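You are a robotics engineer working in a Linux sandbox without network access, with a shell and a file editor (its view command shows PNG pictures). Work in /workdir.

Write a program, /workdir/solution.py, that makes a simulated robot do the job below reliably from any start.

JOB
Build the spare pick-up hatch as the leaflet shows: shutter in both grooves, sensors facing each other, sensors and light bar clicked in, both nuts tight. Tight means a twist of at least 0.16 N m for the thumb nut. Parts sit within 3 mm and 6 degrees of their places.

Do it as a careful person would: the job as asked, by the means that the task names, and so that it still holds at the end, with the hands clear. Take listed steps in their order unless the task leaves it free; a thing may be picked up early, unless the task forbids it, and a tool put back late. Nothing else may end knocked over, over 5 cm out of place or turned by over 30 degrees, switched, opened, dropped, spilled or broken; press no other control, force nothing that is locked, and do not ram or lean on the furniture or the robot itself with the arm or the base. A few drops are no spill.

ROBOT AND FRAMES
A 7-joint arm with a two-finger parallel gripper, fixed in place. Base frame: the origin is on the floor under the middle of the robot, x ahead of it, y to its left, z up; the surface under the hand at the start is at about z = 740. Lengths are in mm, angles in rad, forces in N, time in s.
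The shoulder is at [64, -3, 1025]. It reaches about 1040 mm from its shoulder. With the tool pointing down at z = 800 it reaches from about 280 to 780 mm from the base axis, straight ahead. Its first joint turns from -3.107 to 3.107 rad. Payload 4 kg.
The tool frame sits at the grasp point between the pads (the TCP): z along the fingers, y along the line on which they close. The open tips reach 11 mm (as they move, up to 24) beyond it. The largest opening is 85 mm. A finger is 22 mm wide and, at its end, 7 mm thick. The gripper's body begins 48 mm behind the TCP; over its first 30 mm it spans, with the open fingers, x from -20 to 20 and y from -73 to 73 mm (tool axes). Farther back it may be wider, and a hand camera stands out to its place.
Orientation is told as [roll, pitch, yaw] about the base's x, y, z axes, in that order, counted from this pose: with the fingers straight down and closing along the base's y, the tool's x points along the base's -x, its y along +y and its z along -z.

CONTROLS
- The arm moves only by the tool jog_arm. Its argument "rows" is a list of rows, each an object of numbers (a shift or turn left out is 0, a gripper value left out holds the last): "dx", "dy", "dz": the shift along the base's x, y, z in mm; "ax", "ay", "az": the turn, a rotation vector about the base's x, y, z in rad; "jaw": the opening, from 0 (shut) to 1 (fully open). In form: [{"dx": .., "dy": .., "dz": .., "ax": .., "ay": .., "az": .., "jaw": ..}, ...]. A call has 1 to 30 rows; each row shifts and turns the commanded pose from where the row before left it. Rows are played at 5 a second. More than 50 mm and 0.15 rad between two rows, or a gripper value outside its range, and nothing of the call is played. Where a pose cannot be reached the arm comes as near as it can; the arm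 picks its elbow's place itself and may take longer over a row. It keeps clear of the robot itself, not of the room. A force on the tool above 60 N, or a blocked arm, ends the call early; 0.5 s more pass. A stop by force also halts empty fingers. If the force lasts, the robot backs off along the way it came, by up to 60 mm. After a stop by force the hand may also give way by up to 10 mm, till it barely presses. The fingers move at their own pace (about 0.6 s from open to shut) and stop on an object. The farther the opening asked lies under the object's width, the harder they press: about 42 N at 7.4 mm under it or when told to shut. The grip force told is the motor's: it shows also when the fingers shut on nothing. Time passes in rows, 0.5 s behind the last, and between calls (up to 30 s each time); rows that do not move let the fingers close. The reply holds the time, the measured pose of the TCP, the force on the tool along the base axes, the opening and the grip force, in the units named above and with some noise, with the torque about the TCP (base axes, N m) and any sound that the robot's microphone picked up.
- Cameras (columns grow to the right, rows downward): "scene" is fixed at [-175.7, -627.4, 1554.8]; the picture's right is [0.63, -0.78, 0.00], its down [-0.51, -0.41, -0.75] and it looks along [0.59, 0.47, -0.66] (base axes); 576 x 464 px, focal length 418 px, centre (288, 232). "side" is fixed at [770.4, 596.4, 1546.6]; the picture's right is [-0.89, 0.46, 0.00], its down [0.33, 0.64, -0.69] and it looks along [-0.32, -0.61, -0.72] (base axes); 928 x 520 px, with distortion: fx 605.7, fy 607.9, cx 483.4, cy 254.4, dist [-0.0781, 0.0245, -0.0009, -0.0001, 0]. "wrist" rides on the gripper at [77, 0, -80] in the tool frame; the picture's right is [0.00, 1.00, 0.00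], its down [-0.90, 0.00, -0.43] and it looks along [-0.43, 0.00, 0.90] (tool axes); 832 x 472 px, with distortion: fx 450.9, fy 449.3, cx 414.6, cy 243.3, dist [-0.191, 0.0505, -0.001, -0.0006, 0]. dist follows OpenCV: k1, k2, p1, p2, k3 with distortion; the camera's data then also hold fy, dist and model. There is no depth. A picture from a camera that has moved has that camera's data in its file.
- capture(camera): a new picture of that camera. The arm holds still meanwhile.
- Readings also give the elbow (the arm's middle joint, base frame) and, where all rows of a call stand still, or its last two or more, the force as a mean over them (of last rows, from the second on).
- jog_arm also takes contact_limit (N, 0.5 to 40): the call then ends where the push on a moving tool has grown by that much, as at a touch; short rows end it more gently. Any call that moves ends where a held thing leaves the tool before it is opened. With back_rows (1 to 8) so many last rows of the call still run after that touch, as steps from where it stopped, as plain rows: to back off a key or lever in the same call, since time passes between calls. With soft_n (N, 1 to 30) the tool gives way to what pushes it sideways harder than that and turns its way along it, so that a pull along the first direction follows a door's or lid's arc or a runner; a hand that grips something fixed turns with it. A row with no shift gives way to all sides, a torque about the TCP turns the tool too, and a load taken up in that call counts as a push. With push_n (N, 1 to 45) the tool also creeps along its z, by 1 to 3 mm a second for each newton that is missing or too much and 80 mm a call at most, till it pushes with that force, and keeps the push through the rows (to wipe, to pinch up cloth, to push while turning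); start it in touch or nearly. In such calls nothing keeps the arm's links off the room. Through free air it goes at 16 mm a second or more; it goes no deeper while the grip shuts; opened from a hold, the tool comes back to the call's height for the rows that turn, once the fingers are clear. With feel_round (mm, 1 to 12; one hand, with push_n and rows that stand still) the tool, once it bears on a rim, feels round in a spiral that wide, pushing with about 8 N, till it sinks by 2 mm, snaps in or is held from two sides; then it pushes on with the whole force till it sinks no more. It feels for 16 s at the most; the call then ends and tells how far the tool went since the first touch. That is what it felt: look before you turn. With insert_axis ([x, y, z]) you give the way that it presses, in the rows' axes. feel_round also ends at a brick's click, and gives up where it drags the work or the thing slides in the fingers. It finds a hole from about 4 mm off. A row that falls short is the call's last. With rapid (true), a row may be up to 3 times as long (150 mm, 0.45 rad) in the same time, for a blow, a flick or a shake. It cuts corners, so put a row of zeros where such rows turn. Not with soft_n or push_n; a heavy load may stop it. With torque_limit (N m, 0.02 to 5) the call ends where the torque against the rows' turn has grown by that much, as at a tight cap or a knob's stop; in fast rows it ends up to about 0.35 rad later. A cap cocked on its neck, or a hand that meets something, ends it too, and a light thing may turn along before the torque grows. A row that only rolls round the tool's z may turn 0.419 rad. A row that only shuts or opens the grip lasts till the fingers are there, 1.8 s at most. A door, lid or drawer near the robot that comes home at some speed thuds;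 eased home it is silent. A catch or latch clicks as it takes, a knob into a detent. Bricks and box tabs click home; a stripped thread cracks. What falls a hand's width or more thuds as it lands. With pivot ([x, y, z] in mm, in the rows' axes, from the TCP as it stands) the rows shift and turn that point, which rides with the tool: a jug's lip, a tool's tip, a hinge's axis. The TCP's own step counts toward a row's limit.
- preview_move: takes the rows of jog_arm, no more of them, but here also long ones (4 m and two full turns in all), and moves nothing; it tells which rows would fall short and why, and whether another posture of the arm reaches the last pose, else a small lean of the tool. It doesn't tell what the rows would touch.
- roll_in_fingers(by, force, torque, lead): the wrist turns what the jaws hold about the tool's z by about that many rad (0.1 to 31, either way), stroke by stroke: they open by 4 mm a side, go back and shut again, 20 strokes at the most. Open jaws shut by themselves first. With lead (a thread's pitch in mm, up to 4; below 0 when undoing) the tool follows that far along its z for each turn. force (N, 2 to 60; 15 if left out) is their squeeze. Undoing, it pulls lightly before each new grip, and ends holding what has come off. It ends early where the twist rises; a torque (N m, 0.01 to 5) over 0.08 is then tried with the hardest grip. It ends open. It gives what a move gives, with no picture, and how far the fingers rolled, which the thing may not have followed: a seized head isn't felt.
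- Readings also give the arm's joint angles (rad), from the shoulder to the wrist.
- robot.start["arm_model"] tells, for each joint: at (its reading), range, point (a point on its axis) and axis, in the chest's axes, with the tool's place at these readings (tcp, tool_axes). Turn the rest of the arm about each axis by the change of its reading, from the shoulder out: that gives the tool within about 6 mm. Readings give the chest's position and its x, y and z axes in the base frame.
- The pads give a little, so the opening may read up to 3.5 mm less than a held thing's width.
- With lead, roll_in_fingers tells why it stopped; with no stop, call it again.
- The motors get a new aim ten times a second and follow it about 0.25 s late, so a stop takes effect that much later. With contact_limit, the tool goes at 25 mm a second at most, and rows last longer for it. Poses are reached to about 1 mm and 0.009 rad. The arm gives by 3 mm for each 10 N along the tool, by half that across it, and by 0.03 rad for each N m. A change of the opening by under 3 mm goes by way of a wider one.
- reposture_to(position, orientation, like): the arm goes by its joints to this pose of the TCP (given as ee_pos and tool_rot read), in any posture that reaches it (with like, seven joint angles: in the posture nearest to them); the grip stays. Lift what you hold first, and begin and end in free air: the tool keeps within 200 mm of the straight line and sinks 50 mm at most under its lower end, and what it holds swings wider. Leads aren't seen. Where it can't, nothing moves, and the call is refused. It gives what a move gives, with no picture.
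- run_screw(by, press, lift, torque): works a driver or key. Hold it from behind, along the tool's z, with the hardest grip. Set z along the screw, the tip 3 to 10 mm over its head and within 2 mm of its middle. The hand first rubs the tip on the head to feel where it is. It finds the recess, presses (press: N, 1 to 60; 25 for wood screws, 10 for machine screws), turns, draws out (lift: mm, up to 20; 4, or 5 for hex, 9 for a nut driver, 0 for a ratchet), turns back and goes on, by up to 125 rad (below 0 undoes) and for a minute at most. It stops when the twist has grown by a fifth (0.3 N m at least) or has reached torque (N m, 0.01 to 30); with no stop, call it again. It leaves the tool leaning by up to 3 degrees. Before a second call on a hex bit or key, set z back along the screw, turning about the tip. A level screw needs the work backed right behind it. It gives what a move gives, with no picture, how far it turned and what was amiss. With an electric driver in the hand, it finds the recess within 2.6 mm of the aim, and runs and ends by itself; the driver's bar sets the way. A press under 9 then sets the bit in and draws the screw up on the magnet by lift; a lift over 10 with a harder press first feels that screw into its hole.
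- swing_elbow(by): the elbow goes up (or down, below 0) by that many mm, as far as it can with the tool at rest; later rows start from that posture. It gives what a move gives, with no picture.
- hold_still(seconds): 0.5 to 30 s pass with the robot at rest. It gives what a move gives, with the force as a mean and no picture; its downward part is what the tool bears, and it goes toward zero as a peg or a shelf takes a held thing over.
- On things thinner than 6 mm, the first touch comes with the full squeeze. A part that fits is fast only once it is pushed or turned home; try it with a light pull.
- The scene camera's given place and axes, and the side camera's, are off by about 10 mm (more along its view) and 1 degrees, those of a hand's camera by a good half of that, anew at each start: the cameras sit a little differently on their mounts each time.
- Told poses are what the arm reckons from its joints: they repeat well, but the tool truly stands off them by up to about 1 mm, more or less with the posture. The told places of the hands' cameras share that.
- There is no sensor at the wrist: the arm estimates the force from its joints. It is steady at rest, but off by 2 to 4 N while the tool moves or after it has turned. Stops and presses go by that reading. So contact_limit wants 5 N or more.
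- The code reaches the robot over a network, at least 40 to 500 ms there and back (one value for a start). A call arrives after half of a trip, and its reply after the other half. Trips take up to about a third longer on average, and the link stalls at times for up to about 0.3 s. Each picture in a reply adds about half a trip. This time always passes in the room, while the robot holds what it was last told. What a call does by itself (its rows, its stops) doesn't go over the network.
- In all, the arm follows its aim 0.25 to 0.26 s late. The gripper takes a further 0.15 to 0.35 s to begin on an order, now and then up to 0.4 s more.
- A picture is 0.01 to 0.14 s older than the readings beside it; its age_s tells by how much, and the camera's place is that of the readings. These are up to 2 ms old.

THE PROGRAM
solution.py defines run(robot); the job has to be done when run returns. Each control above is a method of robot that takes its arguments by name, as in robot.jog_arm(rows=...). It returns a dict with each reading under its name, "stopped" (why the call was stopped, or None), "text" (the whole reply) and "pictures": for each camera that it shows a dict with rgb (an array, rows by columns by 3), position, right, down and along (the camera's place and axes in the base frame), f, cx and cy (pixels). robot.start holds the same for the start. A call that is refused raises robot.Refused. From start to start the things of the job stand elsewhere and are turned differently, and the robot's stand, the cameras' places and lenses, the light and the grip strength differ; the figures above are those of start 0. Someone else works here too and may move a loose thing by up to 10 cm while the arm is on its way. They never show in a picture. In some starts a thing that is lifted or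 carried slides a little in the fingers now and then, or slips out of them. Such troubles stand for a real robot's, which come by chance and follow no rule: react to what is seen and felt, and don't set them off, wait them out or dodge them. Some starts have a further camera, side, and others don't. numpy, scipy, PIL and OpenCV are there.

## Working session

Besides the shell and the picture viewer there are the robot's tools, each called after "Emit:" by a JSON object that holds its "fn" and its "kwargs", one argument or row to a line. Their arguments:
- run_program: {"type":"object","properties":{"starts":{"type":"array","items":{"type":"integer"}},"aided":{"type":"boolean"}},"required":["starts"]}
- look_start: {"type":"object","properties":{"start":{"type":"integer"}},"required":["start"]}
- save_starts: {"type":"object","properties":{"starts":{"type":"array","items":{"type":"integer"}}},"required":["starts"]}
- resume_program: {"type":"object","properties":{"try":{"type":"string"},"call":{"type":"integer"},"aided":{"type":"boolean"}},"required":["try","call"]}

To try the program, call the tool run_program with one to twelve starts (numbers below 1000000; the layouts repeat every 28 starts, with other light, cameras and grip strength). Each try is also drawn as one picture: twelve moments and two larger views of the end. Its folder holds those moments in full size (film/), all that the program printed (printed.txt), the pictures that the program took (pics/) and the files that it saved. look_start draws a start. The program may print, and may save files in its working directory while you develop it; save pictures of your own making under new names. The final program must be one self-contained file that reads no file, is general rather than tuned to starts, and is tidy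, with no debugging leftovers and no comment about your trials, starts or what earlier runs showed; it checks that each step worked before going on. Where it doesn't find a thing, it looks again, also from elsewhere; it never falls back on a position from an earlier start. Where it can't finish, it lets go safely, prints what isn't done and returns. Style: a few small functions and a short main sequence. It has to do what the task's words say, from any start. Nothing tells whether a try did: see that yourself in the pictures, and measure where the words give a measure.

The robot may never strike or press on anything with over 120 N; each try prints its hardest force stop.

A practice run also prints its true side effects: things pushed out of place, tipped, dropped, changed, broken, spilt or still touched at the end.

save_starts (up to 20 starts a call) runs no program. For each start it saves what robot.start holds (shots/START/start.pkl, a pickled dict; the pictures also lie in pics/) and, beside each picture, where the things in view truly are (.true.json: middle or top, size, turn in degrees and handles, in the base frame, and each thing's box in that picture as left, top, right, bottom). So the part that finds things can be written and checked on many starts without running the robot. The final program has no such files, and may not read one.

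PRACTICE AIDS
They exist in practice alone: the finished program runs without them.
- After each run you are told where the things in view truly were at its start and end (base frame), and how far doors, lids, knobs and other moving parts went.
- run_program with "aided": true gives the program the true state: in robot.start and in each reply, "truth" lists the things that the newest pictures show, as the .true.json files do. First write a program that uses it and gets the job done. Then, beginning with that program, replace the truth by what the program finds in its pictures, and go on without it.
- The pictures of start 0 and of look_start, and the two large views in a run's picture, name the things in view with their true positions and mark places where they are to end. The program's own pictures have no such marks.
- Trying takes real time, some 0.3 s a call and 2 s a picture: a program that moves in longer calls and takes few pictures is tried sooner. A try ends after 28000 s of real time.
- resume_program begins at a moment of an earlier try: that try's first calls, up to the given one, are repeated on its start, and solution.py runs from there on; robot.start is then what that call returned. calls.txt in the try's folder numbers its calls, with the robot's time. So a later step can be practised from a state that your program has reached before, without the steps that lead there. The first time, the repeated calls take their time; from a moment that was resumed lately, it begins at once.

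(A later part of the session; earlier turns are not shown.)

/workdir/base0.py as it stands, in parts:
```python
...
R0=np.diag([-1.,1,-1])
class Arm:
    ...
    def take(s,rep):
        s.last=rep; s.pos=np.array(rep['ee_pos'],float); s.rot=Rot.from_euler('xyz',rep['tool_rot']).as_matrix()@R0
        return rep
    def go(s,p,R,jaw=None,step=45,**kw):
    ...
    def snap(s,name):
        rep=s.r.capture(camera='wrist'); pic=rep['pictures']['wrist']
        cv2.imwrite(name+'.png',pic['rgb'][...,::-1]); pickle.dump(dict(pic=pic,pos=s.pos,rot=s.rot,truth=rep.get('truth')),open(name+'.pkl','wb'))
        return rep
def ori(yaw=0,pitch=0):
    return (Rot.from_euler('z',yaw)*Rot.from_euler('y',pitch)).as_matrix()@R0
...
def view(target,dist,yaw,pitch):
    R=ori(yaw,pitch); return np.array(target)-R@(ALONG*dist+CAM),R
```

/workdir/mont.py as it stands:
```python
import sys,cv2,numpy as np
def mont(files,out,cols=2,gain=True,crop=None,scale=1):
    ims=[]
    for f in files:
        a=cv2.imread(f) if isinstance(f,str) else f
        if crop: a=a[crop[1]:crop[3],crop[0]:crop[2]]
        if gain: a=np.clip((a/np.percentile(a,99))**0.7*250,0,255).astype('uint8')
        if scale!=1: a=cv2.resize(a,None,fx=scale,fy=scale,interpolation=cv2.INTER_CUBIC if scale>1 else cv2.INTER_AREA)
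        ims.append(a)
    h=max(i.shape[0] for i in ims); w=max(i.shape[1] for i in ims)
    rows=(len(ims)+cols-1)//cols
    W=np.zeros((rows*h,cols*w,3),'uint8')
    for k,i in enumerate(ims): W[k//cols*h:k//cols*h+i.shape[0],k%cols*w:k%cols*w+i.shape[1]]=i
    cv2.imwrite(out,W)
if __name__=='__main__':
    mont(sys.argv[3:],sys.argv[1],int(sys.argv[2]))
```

View /workdir/v/a.png

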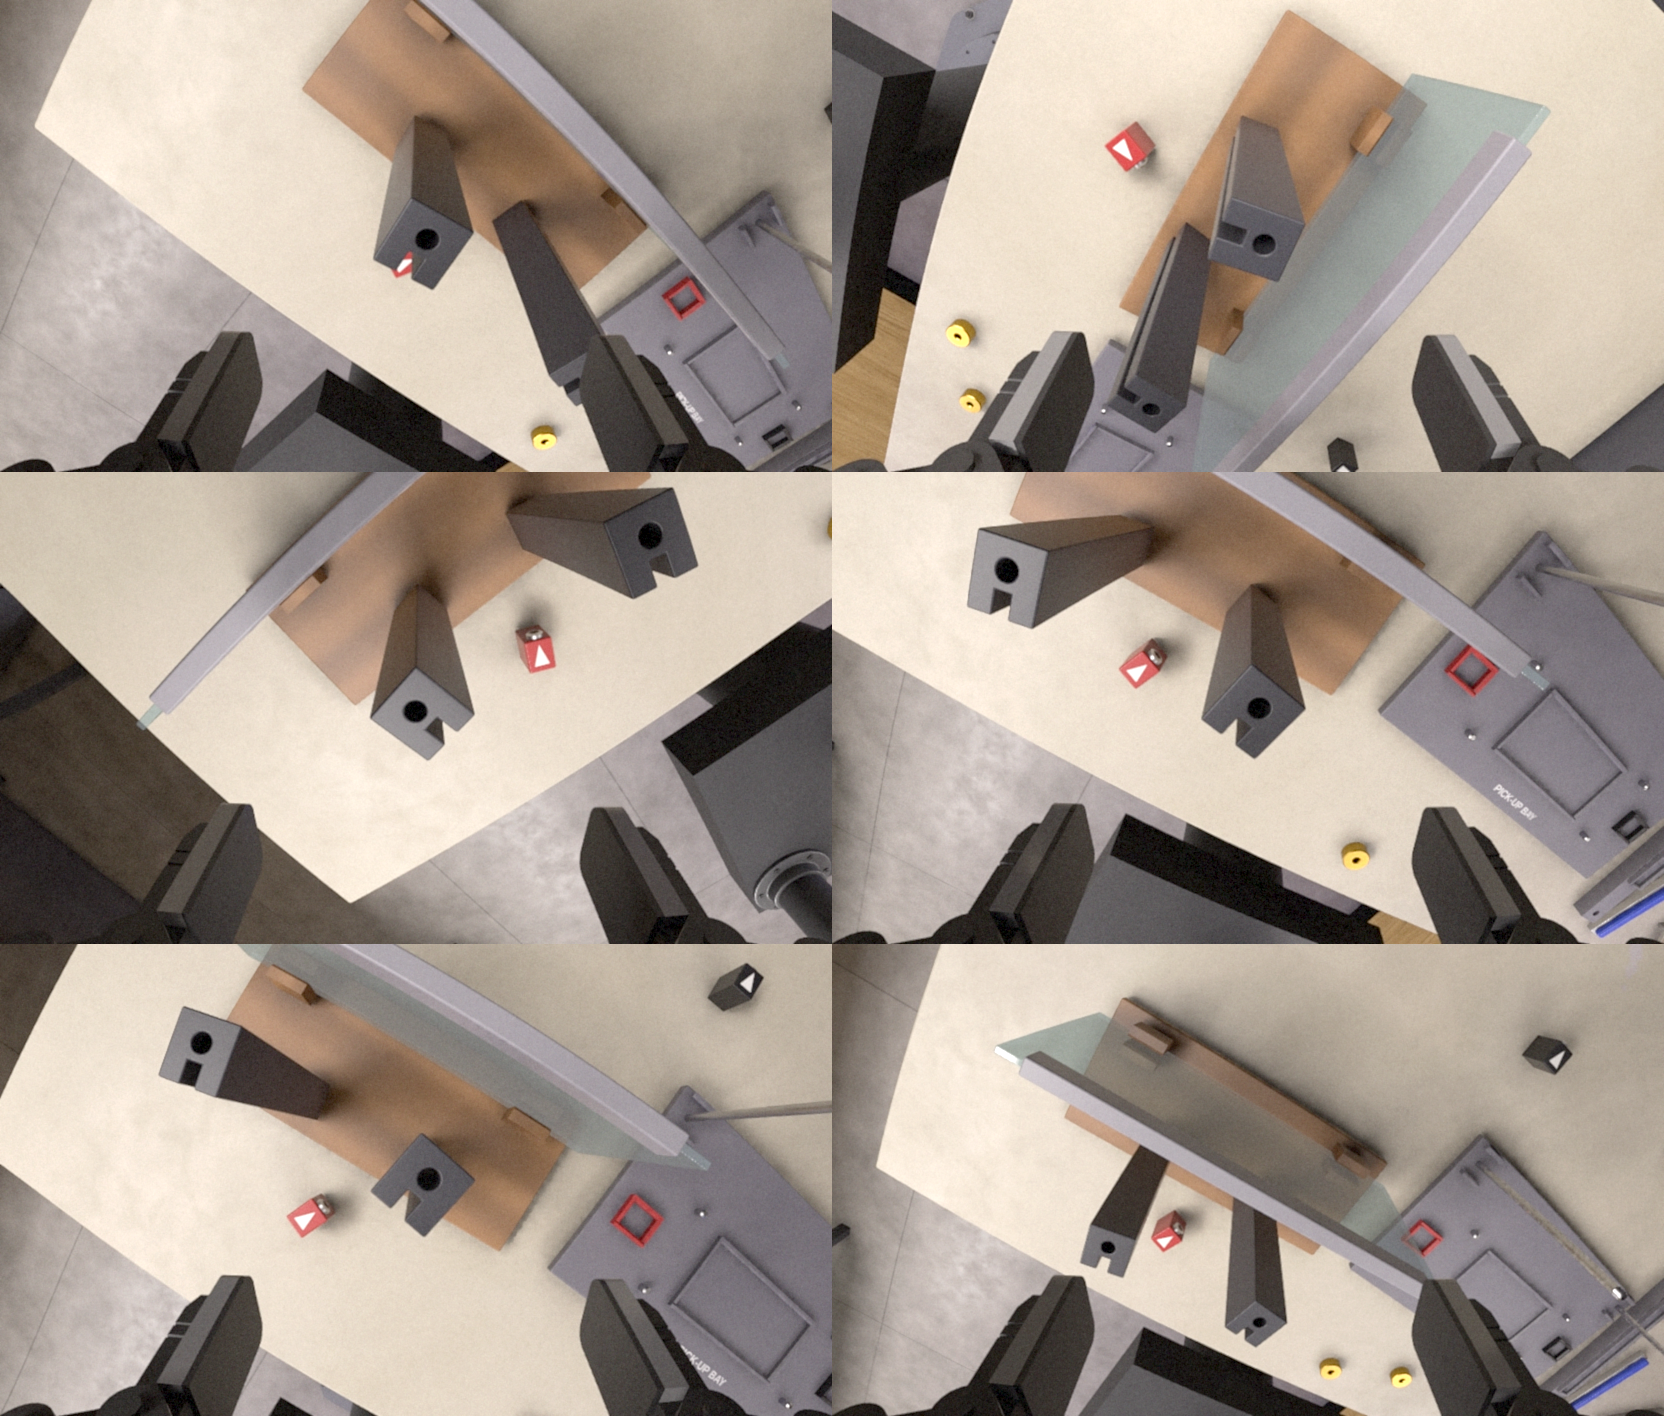

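View /workdir/v/b.png

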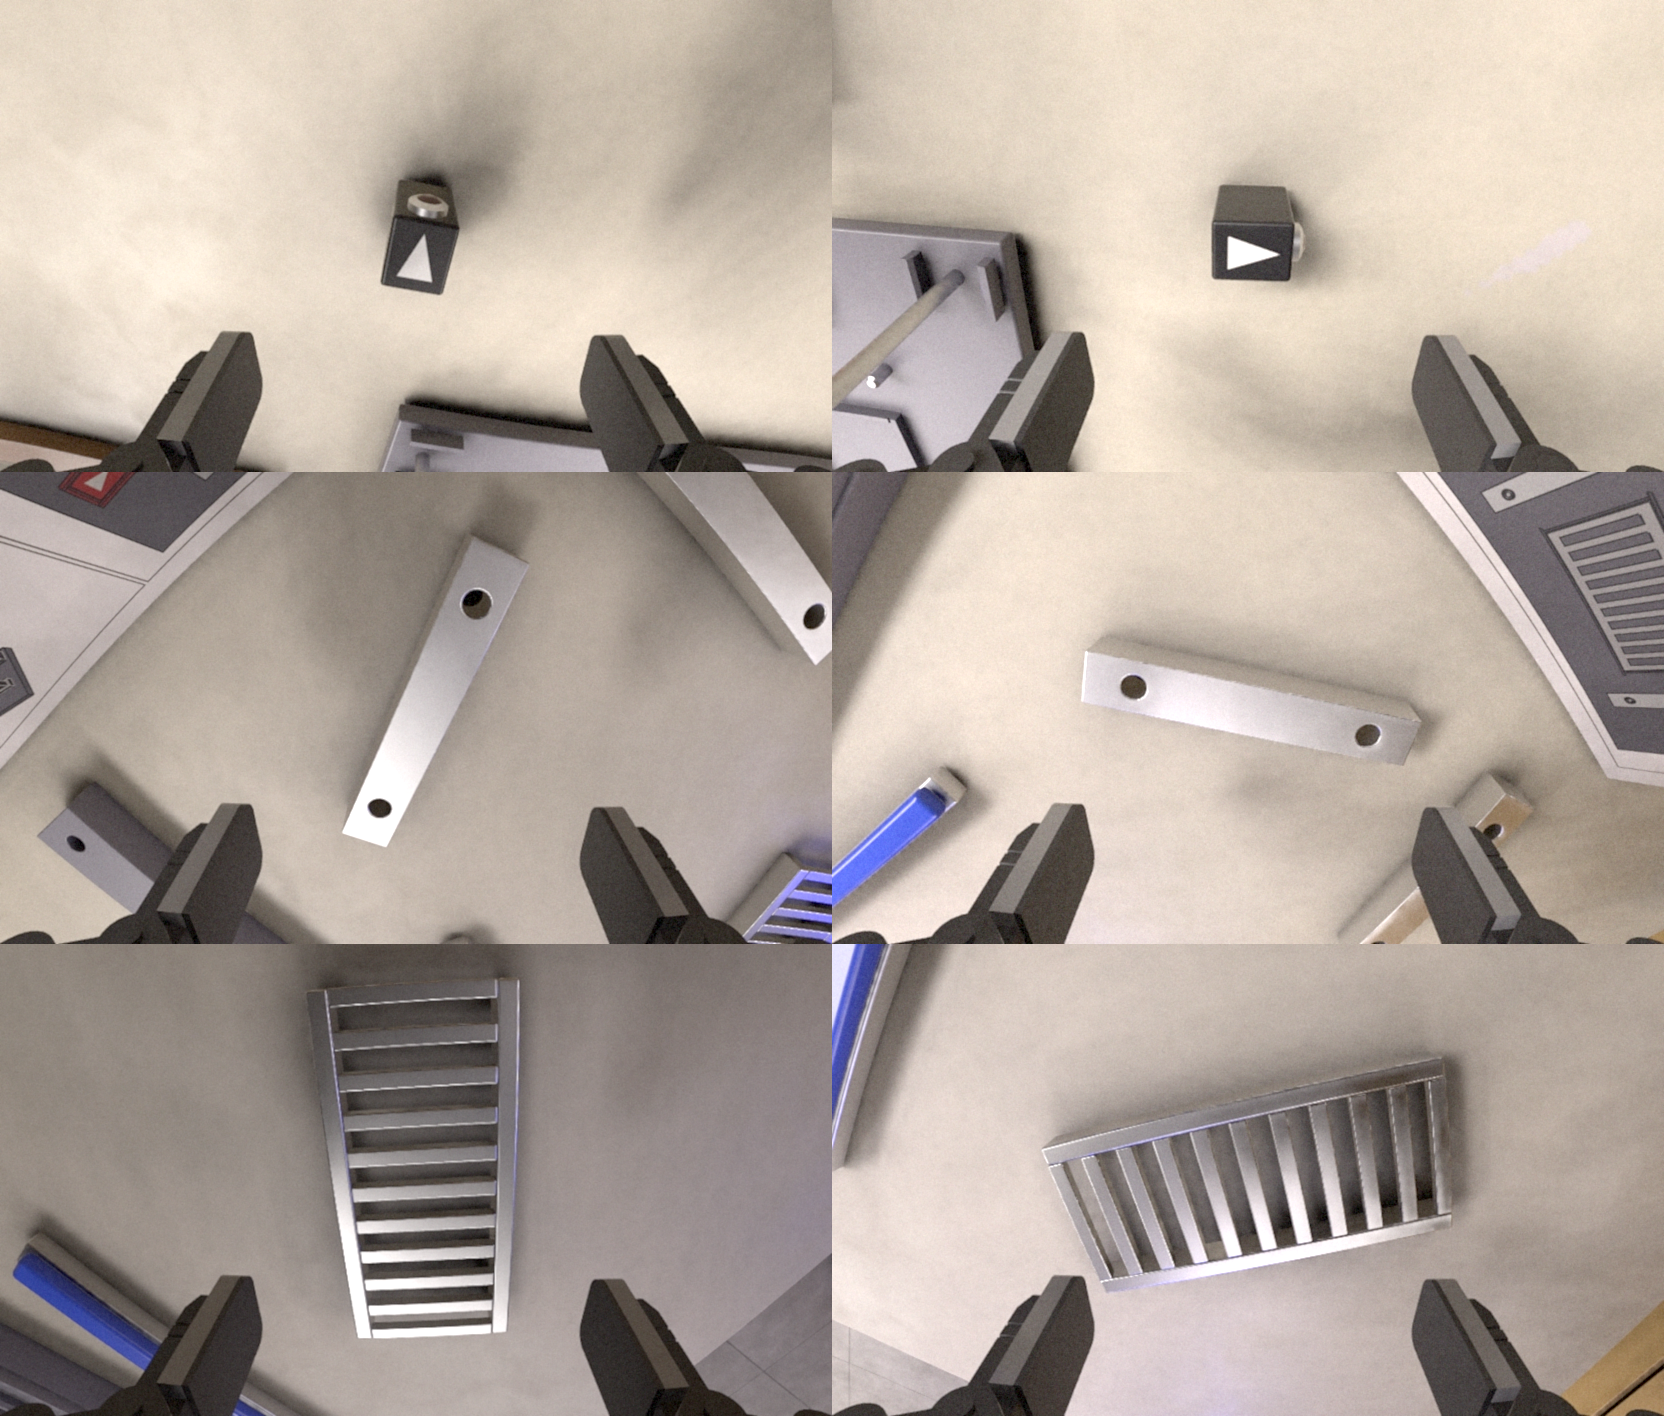

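View /workdir/v/c.png

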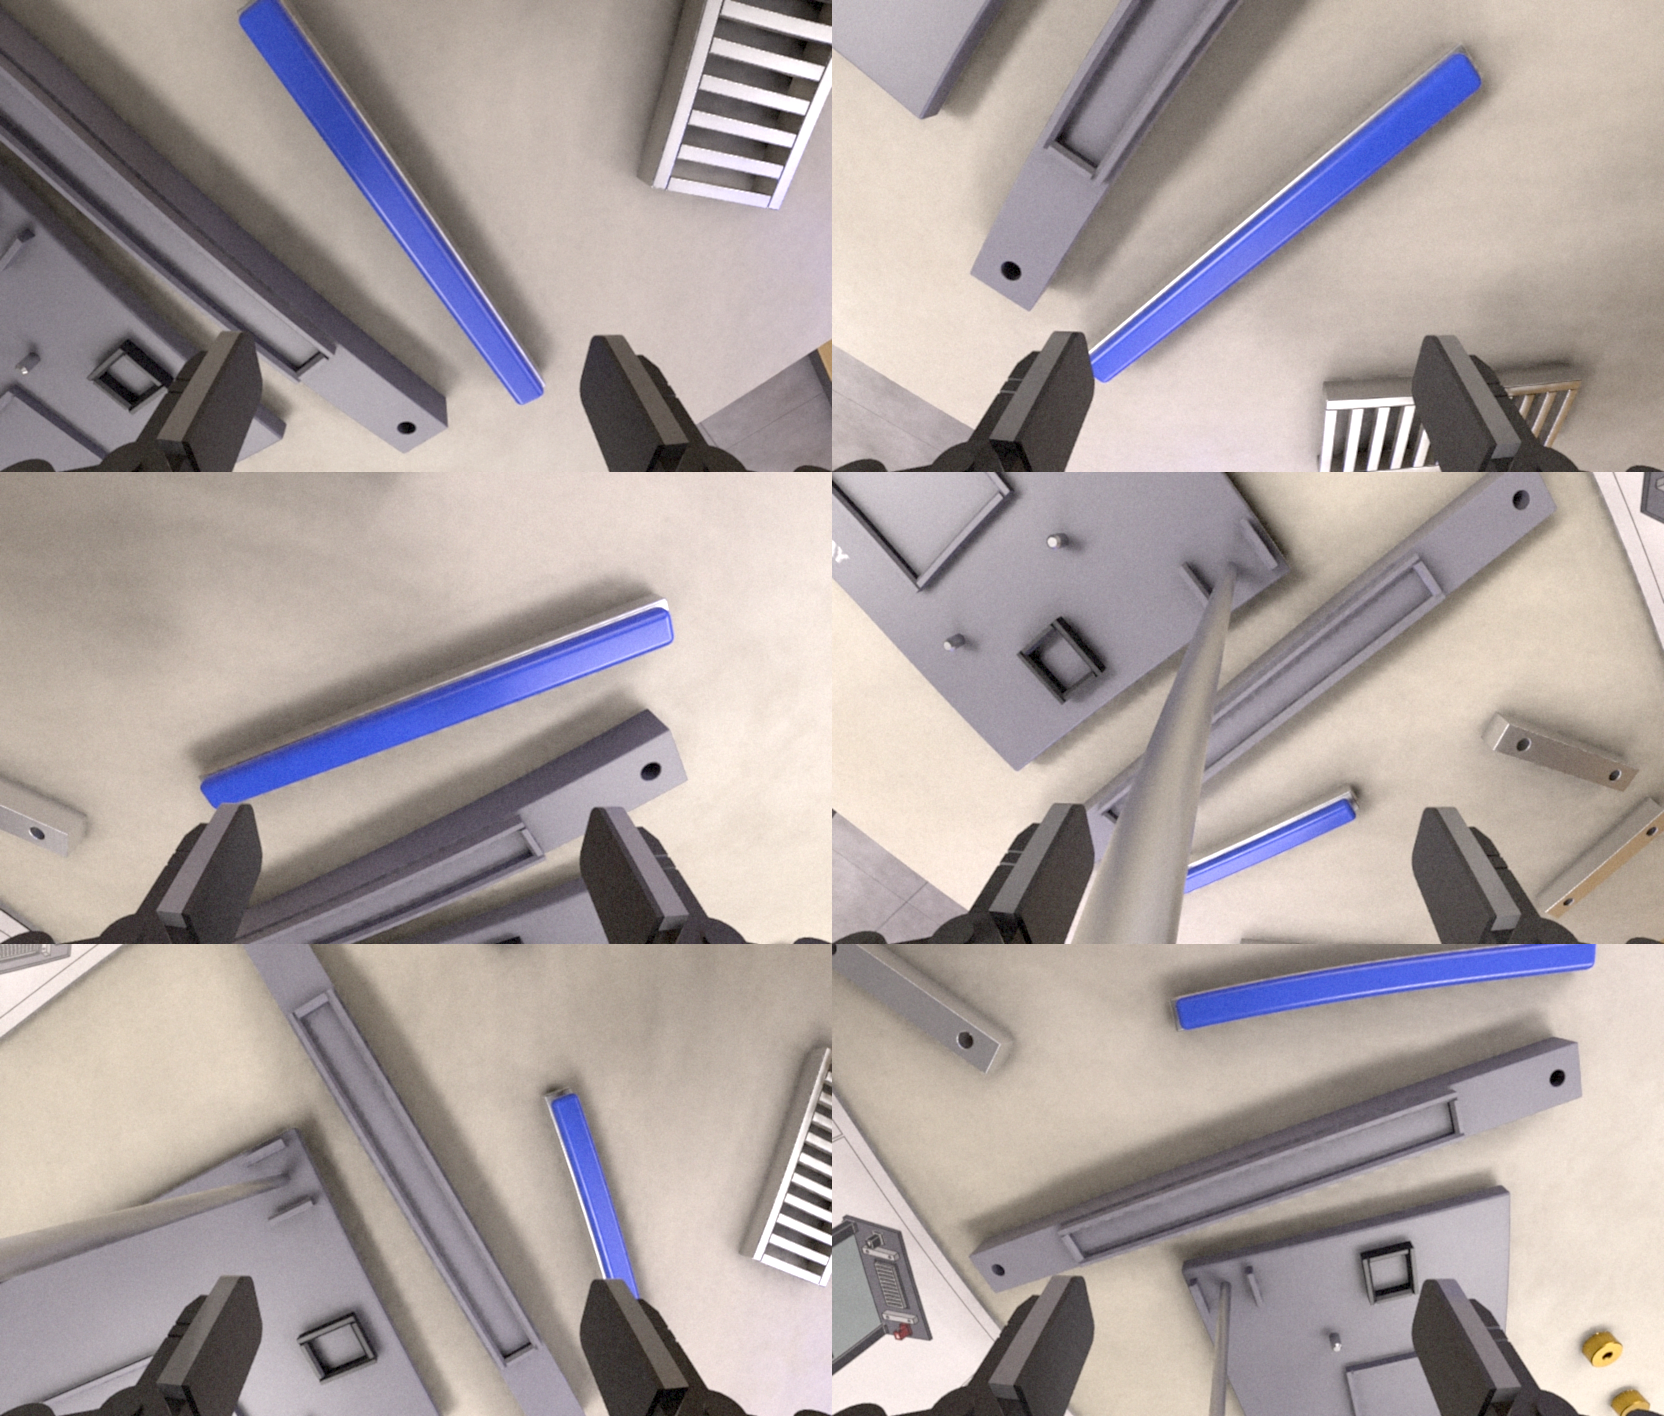

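```bash
cd /workdir; python3 -c "
import pickle,glob,numpy as np
from scipy.spatial.transform import Rotation as Rot
for f in sorted(glob.glob('runs/004_start9/*.pkl'))[:60:3]:
    d=pickle.load(open(f,'rb')); w=d['pic']; R=d['rot']
    C=np.c_[w['right'],w['down'],w['along']]
    print(f[15:],(R.T@(w['position']-d['pos'])).round(1),Rot.from_matrix(R.T@C).as_euler('zyx').round(4),w['age_s'])
print(d['truth'][:2])
"; cat runs/004_start9/pics/002_wrist.json; ls runs/004_start9/pics | head -12
```

```text
/g10.pkl [ 77.9   0.1 -79.2] [ 1.5705e+00 -4.4440e-01 -1.1000e-03] 0.029
/g13.pkl [ 77.1  -1.4 -80.2] [ 1.5718e+00 -4.4450e-01  1.4000e-03] 0.026
/g22.pkl [ 78.2  -0.  -79.7] [ 1.5722e+00 -4.4300e-01  4.0000e-04] 0.033
/grid1.pkl [ 78.3  -0.7 -79.8] [ 1.5719e+00 -4.4330e-01  1.2000e-03] 0.029
/head0.pkl [ 77.3  -1.7 -80. ] [ 1.5718e+00 -4.4520e-01 -7.0000e-04] 0.05
/head3.pkl [ 75.9  -0.8 -80. ] [ 1.5707e+00 -4.4610e-01 -5.0000e-04] 0.034
/light2.pkl [ 77.2  -0.9 -80. ] [ 1.5729e+00 -4.4370e-01  1.3000e-03] 0.019
/pane1.pkl [ 77.4   1.1 -80.2] [ 1.5712 -0.4451 -0.0018] 0.038
/rail0.pkl [ 76.9  -1.  -79.6] [ 1.5712e+00 -4.4570e-01  1.0000e-03] 0.048
/rail3.pkl [ 76.1  -0.4 -79.8] [ 1.5719e+00 -4.4650e-01  1.3000e-03] 0.02
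/recv2.pkl [ 78.2  -0.5 -80.4] [ 1.5718e+00 -4.4010e-01 -4.0000e-04] 0.036
/sill1.pkl [ 77.8   0.8 -79.9] [ 1.5711e+00 -4.4310e-01 -1.4000e-03] 0.043
/sill4.pkl [ 77.7  -0.7 -79.6] [ 1.5724e+00 -4.4470e-01  1.5000e-03] 0.02
/sill7.pkl [ 76.2  -1.  -80.4] [ 1.5721e+00 -4.4550e-01  1.0000e-03] 0.039
[{'name': 'hatch sill', 'centre': [480.0, -58.0, 839.0], 'size': [316.0, 170.0, 197.0], 'yaw': -94.0, 'tilt': 0, 'foot_top_z': [740.0, 937.0]}, {'name': 'door guide', 'centre': [421.0, 314.0, 832.0], 'size': [26.0, 24.0, 160.0], 'yaw': -169.0, 'tilt': 0, 'foot_top_z': [752.0, 912.0]}]
000_scene.json
000_scene.png
000_side.json
000_side.png
000_wrist.json
000_wrist.png
005_wrist.json
005_wrist.png
009_wrist.json
009_wrist.png
012_wrist.json
012_wrist.pngcat: runs/004_start9/pics/002_wrist.json: No such file or directory
```

Emit:
{"fn": "look_start", "kwargs": {
  "start": 24
}}

```text
time: 0.0
ee_pos: [479.4, -52.7, 1027.0]
tool_rot: [0.0, 0.0, -0.002]
wrist_force: [0.0, 0.0, 0.0]
ft_torque: [0.0, 0.0, 0.0]
finger_gap: 85.3
grip_force: 0.1
joint angles: [0.365, 0.326, 0.677, 1.588, -0.209, 1.3, -2.8]
elbow: [192.0, 43.0, 1422.0]
chest position: [-0.1, -0.1, 1024.7]
chest axes: [[1.0, 0.0002, 0.0], [-0.0002, 1.0, 0.0], [0.0, 0.0, 1.0]]
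pictures: runs/005_start24/pics/000_scene.png, runs/005_start24/pics/000_wrist.png, runs/005_start24/pics/000_side.png
```

```bash
cd /workdir; python3 -c "
import pickle,glob,numpy as np,os
from scipy.spatial.transform import Rotation as Rot
for f in sorted(glob.glob('runs/004_start9/*.pkl'),key=os.path.getmtime)[:60:2]:
    d=pickle.load(open(f,'rb')); w=d['pic']; R=d['rot']
    print(f[15:],d['pos'],(w['position']-d['pos']-R@[77,0,-80]).round(1),np.arctan2(-R[1,0],-R[0,0]).round(2))
for s in range(28):
    d=pickle.load(open(f'shots/{s}/start.pkl','rb')); w=d['pictures']['wrist']
    R=Rot.from_euler('xyz',d['tool_rot']).as_matrix()@np.diag([-1.,1,-1])
    m=d['arm_model']
    print(s,(w['position']-d['ee_pos']-R@[77,0,-80]).round(1),(np.array(m['tcp'])+d['chest position']-d['ee_pos']).round(1))
"
```

```text
/sill0.pkl [ 561.9  -68.1 1004.4] [ 1.1  0.6 -0.2] 3.01
/sill2.pkl [ 415.9   -5.5 1003.5] [1.3 0.7 0. ] -0.68
/sill4.pkl [ 483.8  -58.8 1017.2] [ 0.9  0.5 -0.1] 3.0
/sill6.pkl [ 403.3  -91.2 1004.4] [1.4 0.8 0.1] 0.4
/sill8.pkl [ 483.5  -57.4 1015.9] [1.2 0.8 0.2] 3.01
/g11.pkl [427.3 303.1 968.8] [ 0.9  0.6 -0.2] -1.02
/g13.pkl [412.  321.4 967.4] [0.9 1.  0.2] 2.46
/g21.pkl [427.1 213.8 967.9] [1.2 0.9 0.1] -1.19
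/g23.pkl [414.8 234.8 966.9] [0.7 0.7 0.1] 2.3
/pane1.pkl [ 478.7  287.7 1019.1] [0.8 0.8 0.2] -1.18
/pane3.pkl [ 497.7  257.4 1018.5] [0.9 1.  0.2] 2.31
/recv1.pkl [661.1  77.2 802.2] [ 0.9  0.3 -0.1] -1.58
/recv3.pkl [654.7 118.4 802. ] [ 0.3  1.3 -0.4] 1.9
/rail1.pkl [ 597.2 -407.5  794.4] [ 0.6  0.7 -0.1] -2.36
/rail3.pkl [ 621.1 -372.4  792.9] [ 0.8  0.7 -0.2] 1.13
/grid1.pkl [ 383.  -464.5  796.3] [ 0.9  1.2 -0.2] -2.67
/grid3.pkl [ 410.5 -444.7  796.4] [ 1.   0.9 -0.2] 0.81
/light1.pkl [ 408.8 -330.1  810.4] [0.6 0.9 0. ] -2.47
/light3.pkl [ 424.6 -313.   809.7] [ 1.   1.2 -0.1] 1.01
/head1.pkl [ 506.8 -252.6  861.6] [0.9 0.6 0.3] -2.28
/head3.pkl [ 498.1 -267.1  860.8] [1.2 0.7 0. ] 1.22
0 [ 1.1 -1.1  0.2] [0.  0.  0.1]
1 [-0.7 -0.8  0.1] [ 0.  -0.1  0.1]
2 [ 0.5 -1.2  0. ] [ 0.1 -0.1  0.1]
3 [-0.5  1.6  0.1] [-0.1  0.3 -0.1]
4 [ 1.2 -0.4  0.1] [0.1 0.  0. ]
5 [ 1.  -0.6  0.1] [0.1 0.  0.2]
6 [0.1 1.3 0.1] [0.1 0.  0.1]
7 [-0.9 -0.1 -0.1] [-0.2  0.2 -0.1]
8 [-0.5 -1.3 -0.1] [-0.1  0.   0. ]
9 [1.3 0.4 0.1] [ 0.   0.  -0.2]
10 [-0.7  0.7  0.3] [-0.1 -0.1  0.2]
11 [-0.7 -1.1  0.1] [-0.2  0.4  0.2]
12 [ 0.2 -1.2  0.2] [ 0.1 -0.2  0. ]
13 [ 1. -1.  0.] [ 0.1  0.2 -0.1]
14 [ 1.4 -0.1  0.1] [ 0.1 -0.2  0.1]
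15 [-0.9  1.6 -0.2] [0.  0.2 0.1]
16 [ 0.1 -1.6  0.2] [0.  0.  0.1]
17 [-1.  -0.4  0.1] [-0.2 -0.3  0. ]
18 [ 1.  -0.5  0.1] [ 0.1  0.  -0.1]
19 [0.8 0.5 0. ] [-0.3  0.   0.1]
20 [ 0.2  0.8 -0.1] [0.1 0.2 0. ]
21 [ 0.8  0.7 -0. ] [ 0.   0.  -0.1]
22 [-0.5  1.1 -0.2] [ 0.1 -0.1  0. ]
23 [-0.6 -1.   0.2] [ 0.1 -0.2 -0.1]
24 [1.1 0.  0.3] [-0.2 -0.2  0. ]
25 [-1.3  0.6  0. ] [ 0.  -0.3 -0.1]
26 [ 0.5 -1.3  0.3] [ 0.1 -0.2  0.2]
27 [-0.8  1.  -0.1] [0.1 0.2 0.1]
```

View /workdir/runs/005_start24/pics/000_side.png

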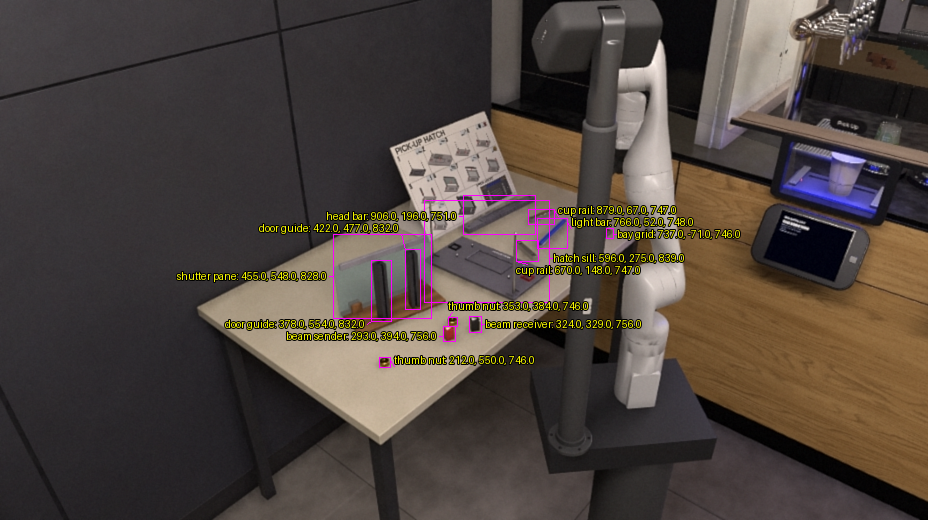

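```bash
cd /workdir; cat > m0.py <<'E'
import numpy as np, cv2, pickle
from scipy.spatial.transform import Rotation as Rot
from scipy.optimize import least_squares
def pose(p=(0,0,0),w=(0,0,0)):
    T=np.eye(4); T[:3,:3]=Rot.from_rotvec(w).as_matrix(); T[:3,3]=p; return T
def ap(T,P): return np.asarray(P)@T[:3,:3].T+T[:3,3]
class View:
    def __init__(s,f):
        d=pickle.load(open(f,'rb')); p=d['pic']; s.rgb=p['rgb']; s.p=p
        s.told=np.eye(4); s.told[:3,:3]=Rot.from_matrix(np.c_[p['right'],p['down'],p['along']]).as_matrix(); s.told[:3,3]=p['position']
        s.img=cv2.GaussianBlur(np.sqrt(s.rgb.astype('f4'))*16,(0,0),0.7)
    def proj(s,X,M):
        C=s.told@M; c=(X-C[:3,3])@C[:3,:3]; x,y=c[...,0]/c[...,2],c[...,1]/c[...,2]
        k1,k2,p1,p2,_=s.p['dist']; r=x*x+y*y; g=1+k1*r+k2*r*r
        return np.stack([s.p['f']*(x*g+2*p1*x*y+p2*(r+2*x*x))+s.p['cx'],s.p['fy']*(y*g+p1*(r+2*y*y)+2*p2*x*y)+s.p['cy']],-1)
def rect(v,M,T,xr,yr,z,sc=4,grid=10):
    xs=np.arange(xr[0],xr[1],1/sc); ys=np.arange(yr[1],yr[0],-1/sc)
    X,Y=np.meshgrid(xs,ys); uv=v.proj(ap(T,np.dstack([X,Y,0*X+z])),M).astype('f4')
    a=cv2.remap(v.rgb,uv[...,0],uv[...,1],cv2.INTER_CUBIC)[...,::-1].copy()
    a=np.clip((a/np.percentile(a,99))**0.8*250,0,255).astype('uint8')
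    if grid:
        for x in range(int(np.ceil(xr[0]/grid)*grid),int(xr[1]),grid):
            for y in range(int(np.ceil(yr[0]/grid)*grid),int(yr[1]),grid):
                cv2.circle(a,(round((x-xr[0])*sc),round((yr[1]-y)*sc)),1,(0,255,0) if x and y else (0,0,255),-1)
    return a
def seg(a,b,step=3):
    a,b=np.array(a,float),np.array(b,float); L=np.linalg.norm(b-a); n=max(2,int(L/step))
    return np.c_[a+(b-a)*((np.arange(n)+.5)/n)[:,None],np.tile((b-a)/L,(n,1))]
def measure(v,M,PT,R):
    uv=v.proj(PT[:,:3],M); t=v.proj(PT[:,:3]+PT[:,3:]*.1,M)-uv; t/=np.linalg.norm(t,axis=1,keepdims=True); n=t[:,::-1]*[1,-1]
    s=np.arange(-R-1,R+1.01,.5); prof=0
    for k in (-2,-1,0,1,2):
        q=(uv[:,None]+s[:,None]*n[:,None]+k*t[:,None]).astype('f4')
        prof=prof+cv2.remap(v.img,q[...,0],q[...,1],cv2.INTER_LINEAR)/5
    g=np.linalg.norm(prof[:,2:]-prof[:,:-2],axis=2); s=s[1:-1]
    i=np.argmax((g*np.exp(-.5*(s/R)**2))[:,1:-1]*((g[:,1:-1]>=g[:,2:])&(g[:,1:-1]>=g[:,:-2])),1)+1; r=np.arange(len(i))
    a,b,c=g[r,i-1],g[r,i],g[r,i+1]; off=s[i]+.25*np.clip((a-c)/(a-2*b+c-1e-9),-1,1)
    ok=(b>5)&(b>=a)&(b>=c)&(uv[:,0]>5)&(uv[:,0]<826)&(uv[:,1]>5)&(uv[:,1]<466)&~((uv[:,1]>325)&((abs(uv[:,0]-180)<95)|(abs(uv[:,0]-660)<95)))
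    return uv+n*off[:,None],n,ok
def bundle(views,model,x0,ranges,fixM=None,verbose=True):
    x=np.r_[np.zeros(6),x0]
    Mof=lambda x: pose(x[:3],x[3:6]/100) if fixM is None else fixM
    for R in ranges:
        obs=[measure(v,Mof(x),model(x[6:],v),R) for v in views]
        def res(x):
            return np.concatenate([(((v.proj(model(x[6:],v)[:,:3],Mof(x))-q)*n).sum(1))[ok] for v,(q,n,ok) in zip(views,obs)]+[x[:6]*.01,(x[6:]-x0)*.01])
        r=least_squares(res,x,loss='cauchy',f_scale=max(.4,R/5)); x=r.x
    if verbose: print('n',len(r.fun),'med',np.median(abs(r.fun)).round(3))
    return Mof(x),x
E
cat > m1.py <<'E'
from m0 import *
from mont import mont
np.set_printoptions(precision=2,suppress=True,linewidth=200)
vs=[View(f'runs/004_start9/sill{k}.pkl') for k in range(9)]
def model(x,v):
    T=pose([x[0],x[1],740+x[3]],[0,0,np.radians(x[2])]); c=[(-158,-85,0),(158,-85,0),(158,85,0),(-158,85,0)]
    E=np.vstack([seg(c[i],c[i-1]) for i in range(4)])
    return np.c_[ap(T,E[:,:3]),E[:,3:]@T[:3,:3].T]
M,x=bundle(vs,model,np.array([480,-58,-94,10.]),[16,10,6,3,2])
print(x); pickle.dump((M,x),open('cal9.pkl','wb'))
T=pose([x[6],x[7],740],[0,0,np.radians(x[8])])
mont([rect(vs[k],M,T,(-170,170),(-95,95),14) for k in (4,3)],'v/a.png',1,gain=False)
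E
python3 m1.py
```

```text
n 2739 med 0.364
[ -5.11   2.98   2.47   0.82   0.68  -1.67 481.24 -57.74 -94.01  10.97]
```

View /workdir/v/a.png

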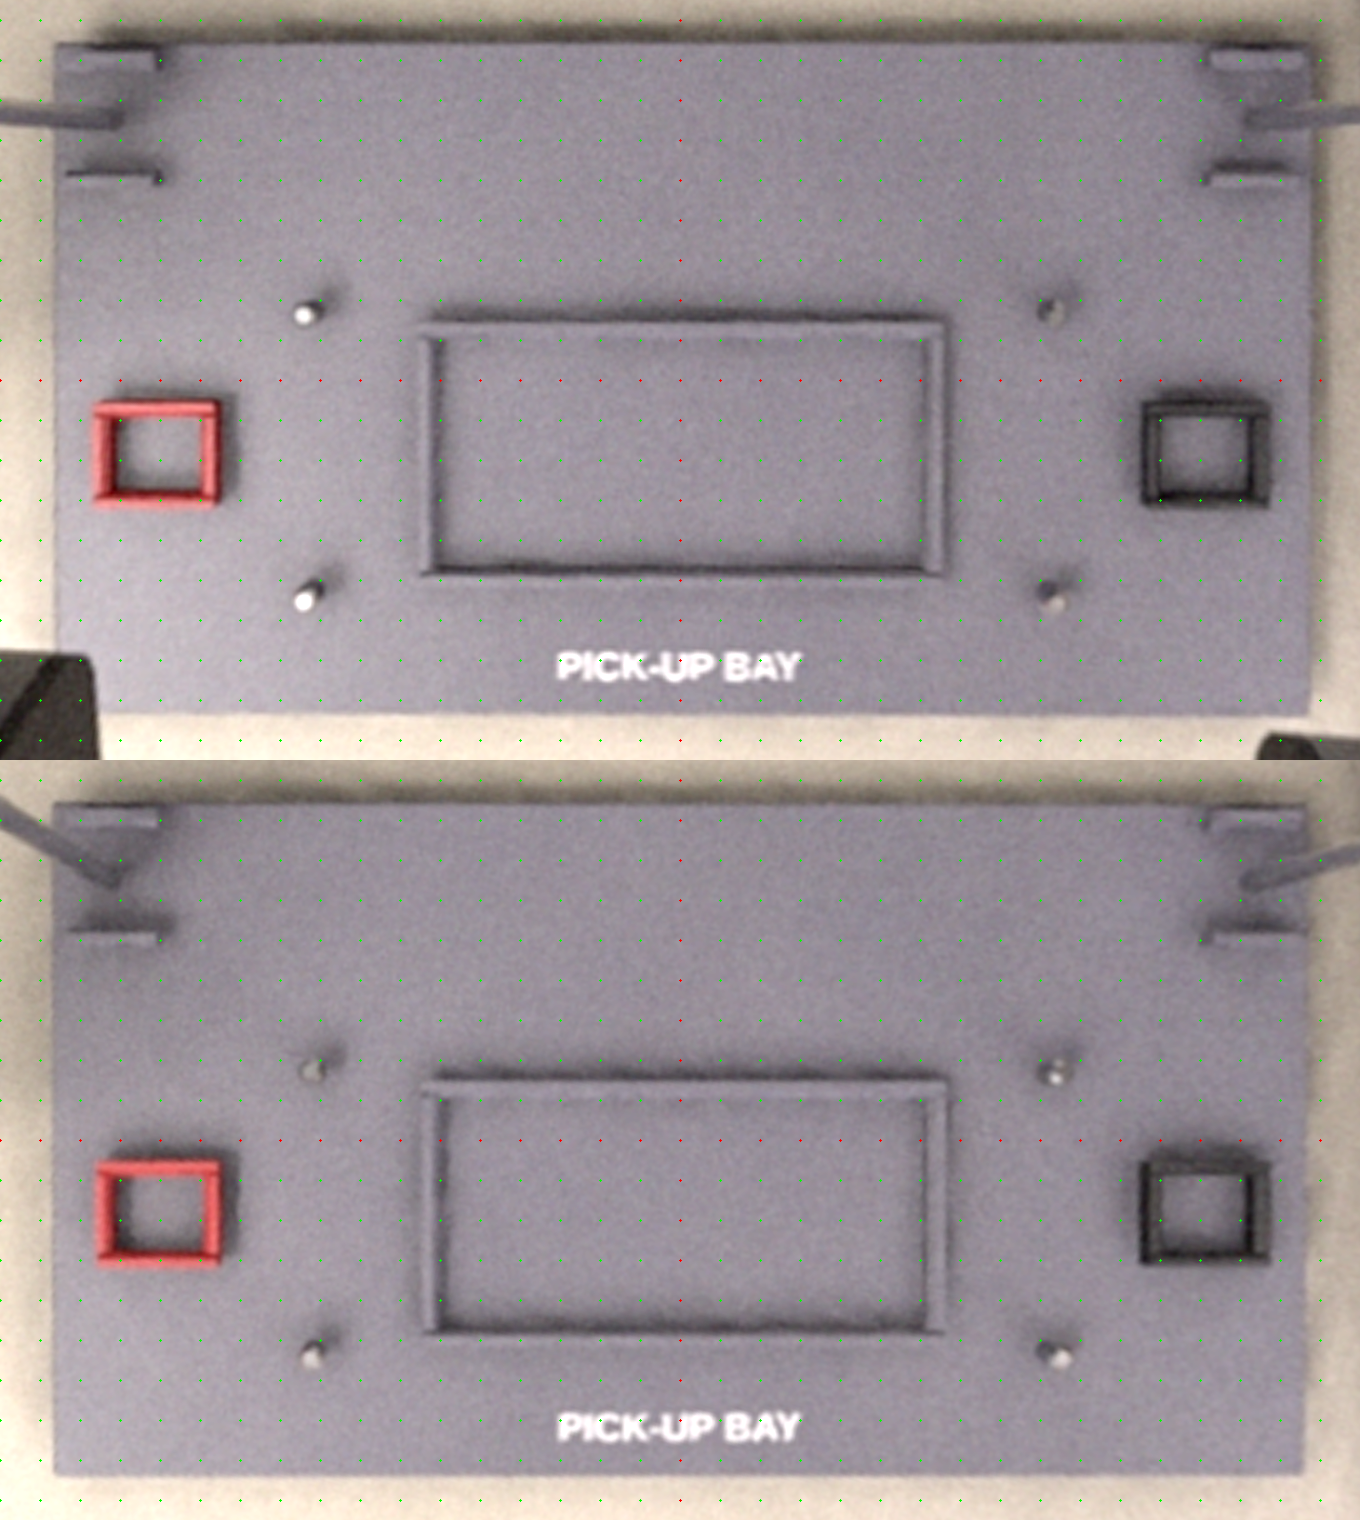

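```bash
cd /workdir; cat base0.py > solution.py; cat >> solution.py <<'E'
def run(robot):
    a=Arm(robot)
    a.take(robot.reposture_to(position=[560,-20,1100],orientation=[0,0,3.14159],like=[0,.3,0,1.5,0,1.3,0]))
    y0=np.radians(7); S=lambda x,y,z: np.array([601+x*np.cos(y0)-y*np.sin(y0),-87+x*np.sin(y0)+y*np.cos(y0),740+z])
    for k,(yaw,pitch) in enumerate([(3.14,0),(1.7,0),(1.7,.3),(3.14,.3),(4.8,0),(4.8,.3)]):
        a.go(*view(S(0,0,10),350,yaw,pitch)); a.snap(f'sill{k}')
    a.go(S(0,-20,280),ori(3.14)); a.go(S(0,-20,280),ori(y0+1.57),jaw=1)
    k=0
    for x,y,z in [(0,-20,75),(-60,-30,75),(-125,-30,70),(-125,-30,45),(-90,-10,70),(0,-10,70),(60,-30,75),(125,-30,70),(125,-30,45),(0,-30,75),(0,-30,130)]:
        a.go(S(x,y,z),ori(y0+1.57)); a.snap(f'near{k}'); k+=1
    a.go(S(0,-30,240),ori(y0+1.57))
    for x,y,z,yaw in [(143,65,235,1.57),(143,65,235,3.14),(-143,65,235,3.14),(-143,65,235,1.57)]:
        a.go(S(x,y,z),ori(y0+yaw)); a.snap(f'rod{k}'); k+=1
    a.go(S(0,-20,240),ori(y0+3.14))
    a.go(S(0,-20,60),ori(y0+3.14)); a.snap('low0')
    a.go(S(0,-20,60),ori(y0+2.6,-.4)); a.snap('low1')
    a.go(S(0,-20,60),ori(y0+3.14)); a.go(S(0,-20,260),ori(y0+3.14))
    # precision
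    tgt=S(0,-20,260); R=ori(y0+3.14)
    for i in range(6):
        a.go(tgt,R)
    for d in [.3,.3,.3,.3,.3,-.3,-.3,-.3,-.3,-.3,1,1,-1,-1]:
        r=robot.jog_arm(rows=[dict(dy=d)]); print(d,r['ee_pos'],r['tool_rot'],r['wrist_force'])
    for d in [.003,.003,.003,.003,-.003,-.003,-.003,-.003]:
        r=robot.jog_arm(rows=[dict(az=d)]); print(d,r['ee_pos'],r['tool_rot'],r['wrist_force'])
    a.take(r)
    for j in (1,.75,.5,.3,.2,.1,0):
        r=a.take(robot.jog_arm(rows=[dict(jaw=j)]*3)); print(j,r['finger_gap'],r['grip_force']); a.snap(f'jaw{j}')
    cam=robot.start['pictures']['side']
    z=cam['down']/np.linalg.norm(cam['down']); c=cam['position']+430*cam['along']+110*z
    for k,x in enumerate([cam['right'],-cam['along']]):
        x=x-z*(x@z); x=x/np.linalg.norm(x); R=np.c_[x,np.cross(z,x),z]
        a.take(robot.reposture_to(position=list(map(float,c)),orientation=list(map(float,Rot.from_matrix(R@R0).as_euler('xyz')))))
        for j in (1,.3):
            a.take(robot.jog_arm(rows=[dict(jaw=j)]*3))
            pic=robot.capture(camera='side')['pictures']['side']; pickle.dump(dict(pic=pic,pos=a.pos,rot=a.rot),open(f'hand{k}{j}.pkl','wb'))
E
```

```text
(no output)
```

Emit:
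{"fn": "run_program", "kwargs": {
  "starts": [0]
}}

```text
start 0: the program ran to its end; ended at 108 s after 105 calls; force stops 0; side effects: none; picture: runs/006_start0/film.png
truly, at the start (base frame, mm): hatch sill middle [601.0, -87.0, 839.0], turned 7.0 degrees; door guide middle [529.0, 255.0, 832.0], turned -180.0 degrees; cup rail middle [620.0, -514.0, 747.0], turned -156.0 degrees; door guide middle [514.0, 167.0, 832.0], turned 160.0 degrees; cup rail middle [499.0, -506.0, 747.0], turned -165.0 degrees; bay grid middle [386.0, -466.0, 746.0], turned 36.0 degrees; shutter pane middle [584.0, 200.0, 828.0], turned -100.0 degrees; head bar middle [505.0, -323.0, 751.0], turned -1.0 degrees; beam sender middle [277.0, 78.0, 756.0], turned -63.0 degrees; beam receiver middle [316.0, 207.0, 756.0], turned -104.0 degrees; thumb nut middle [335.0, -91.0, 746.0], turned 136.0 degrees; thumb nut middle [407.0, 180.0, 746.0], turned 57.0 degrees; light bar middle [423.0, -251.0, 748.0], turned -161.0 degrees; parts board middle [552.0, 206.0, 761.0], turned -100.0 degrees
truly, at the end (base frame, mm): hatch sill middle [601.0, -87.0, 839.0], turned 7.0 degrees; door guide middle [529.0, 255.0, 832.0], turned -180.0 degrees; cup rail middle [620.0, -514.0, 747.0], turned -156.0 degrees; door guide middle [514.0, 167.0, 832.0], turned 160.0 degrees; cup rail middle [499.0, -506.0, 747.0], turned -165.0 degrees; bay grid middle [386.0, -466.0, 746.0], turned 36.0 degrees; shutter pane middle [584.0, 200.0, 828.0], turned -100.0 degrees; head bar middle [505.0, -323.0, 751.0], turned -1.0 degrees; beam sender middle [277.0, 78.0, 756.0], turned -63.0 degrees; beam receiver middle [316.0, 207.0, 756.0], turned -104.0 degrees; thumb nut middle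 [335.0, -91.0, 746.0], turned 136.0 degrees; thumb nut middle [407.0, 180.0, 746.0], turned 57.0 degrees; light bar middle [423.0, -251.0, 748.0], turned -161.0 degrees
, 1.682] None []
go [ 603.4 -106.9  980. ] -> [ 603.7 -108.1  979.4] [0.0, -0.003, -3.014] None []
go [ 603.4 -106.9  800. ] -> [ 603.3 -106.6  800. ] [0.002, 0.002, -3.025] None []
go [ 603.4 -106.9  800. ] -> [ 602.8 -106.7  800.3] [-0.003, -0.401, 2.726] None []
go [ 603.4 -106.9  800. ] -> [ 603.  -107.1  799.8] [0.0, -0.002, -3.02] None []
go [ 603.4 -106.9 1000. ] -> [ 604.6 -106.7 1000.4] [0.002, 0.002, -3.021] None []
go [ 603.4 -106.9 1000. ] -> [ 603.  -106.6  999.3] [0.0, -0.002, -3.021] None []
go [ 603.4 -106.9 1000. ] -> [ 603.9 -107.5 1000.6] [0.0, -0.002, -3.021] None []
go [ 603.4 -106.9 1000. ] -> [ 602.9 -106.7  999.3] [-0.003, 0.005, -3.021] None []
go [ 603.4 -106.9 1000. ] -> [ 603.2 -106.5 1000.5] [0.0, -0.002, -3.021] None []
go [ 603.4 -106.9 1000. ] -> [ 603.9 -107.6  999.1] [0.0, -0.002, -3.021] None []
go [ 603.4 -106.9 1000. ] -> [ 603.1 -106.7 1000.3] [0.0, -0.002, -3.021] None []
0.3 [603.2, -106.8, 1000.3] [0.0, -0.002, -3.021] [0.3, -1.0, 1.9]
0.3 [603.2, -106.7, 1000.3] [0.0, -0.002, -3.021] [0.5, -0.7, 1.7]
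0.3 [602.4, -105.9, 1000.2] [0.0, -0.002, -3.021] [0.5, -0.9, 1.9]
0.3 [603.6, -105.4, 1000.4] [0.0, -0.002, -3.021] [-0.1, -2.0, 1.6]
0.3 [603.5, -105.5, 1000.2] [0.0, -0.002, -3.021] [0.5, -1.9, 2.4]
-0.3 [603.5, -105.5, 1000.2] [0.0, -0.002, -3.021] [0.7, -1.7, 2.6]
-0.3 [603.5, -105.5, 1000.2] [0.0, -0.002, -3.021] [0.8, -1.5, 2.5]
-0.3 [602.5, -106.3, 1000.4] [0.0, -0.002, -3.021] [0.7, -1.0, 2.4]
-0.3 [603.2, -106.6, 1000.6] [0.0, -0.002, -3.021] [0.2, 1.3, 2.7]
-0.3 [603.1, -106.4, 1000.8] [0.0, -0.002, -3.021] [0.7, 0.3, 1.7]
1 [603.1, -106.4, 1000.7] [0.0, -0.002, -3.021] [1.0, 0.2, 1.8]
1 [603.1, -104.7, 1000.8] [0.002, -0.002, -3.021] [-0.3, -0.8, 1.8]
-1 [602.7, -106.4, 1000.7] [0.0, -0.002, -3.021] [0.3, 0.5, 2.3]
-1 [602.8, -106.2, 1000.5] [0.0, -0.002, -3.021] [-0.1, -0.5, 2.8]
0.003 [602.8, -106.2, 1000.6] [0.0, -0.002, -3.021] [0.1, -0.5, 2.1]
0.003 [602.8, -106.2, 1000.6] [0.0, -0.002, -3.021] [0.2, -0.3, 2.4]
0.003 [602.8, -106.3, 1000.6] [0.0, -0.002, -3.012] [0.7, 0.2, 4.0]
0.003 [602.8, -106.2, 1000.6] [0.0, -0.002, -3.012] [0.8, 0.2, 4.1]
-0.003 [602.8, -106.2, 1000.6] [0.0, -0.002, -3.012] [1.2, 0.2, 4.0]
-0.003 [602.8, -106.2, 1000.6] [0.0, -0.002, -3.012] [1.1, -0.1, 4.0]
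-0.003 [602.8, -106.2, 1000.7] [0.0, -0.002, -3.023] [0.3, 0.5, 3.6]
-0.003 [602.8, -106.2, 1000.6] [0.0, -0.002, -3.021] [0.7, 0.1, 3.5]
1 85.3 0.1
0.75 64.1 0.0
0.5 42.0 0.0
0.3 25.2 0.0
0.2 17.1 0.1
0.1 8.4 0.0
0 0.0 30.1
```

```bash
cd /workdir; cat > m2.py <<'E'
from m0 import *
from mont import mont
R='runs/006_start0/'
out=[]
for n in ('hand01','hand11'):
    v=View(R+n+'.pkl'); d=pickle.load(open(R+n+'.pkl','rb')); Rt=d['rot']
    T=np.eye(4); T[:3,3]=d['pos']
    T[:3,:3]=np.c_[Rt[:,0],-Rt[:,2],Rt[:,1]] if n=='hand01' else np.c_[Rt[:,1],-Rt[:,2],Rt[:,0]]
    out.append(rect(v,np.eye(4),T,(-140,140),(-40,300),0,sc=2.5,grid=20))
mont(out,'v/a.png',2,gain=False)
mont([R+f'{n}.png' for n in ('near3','near4','near8','rod11','low0','low1')],'v/b.png',2)
E
python3 m2.py
```

```text
(no output)
```

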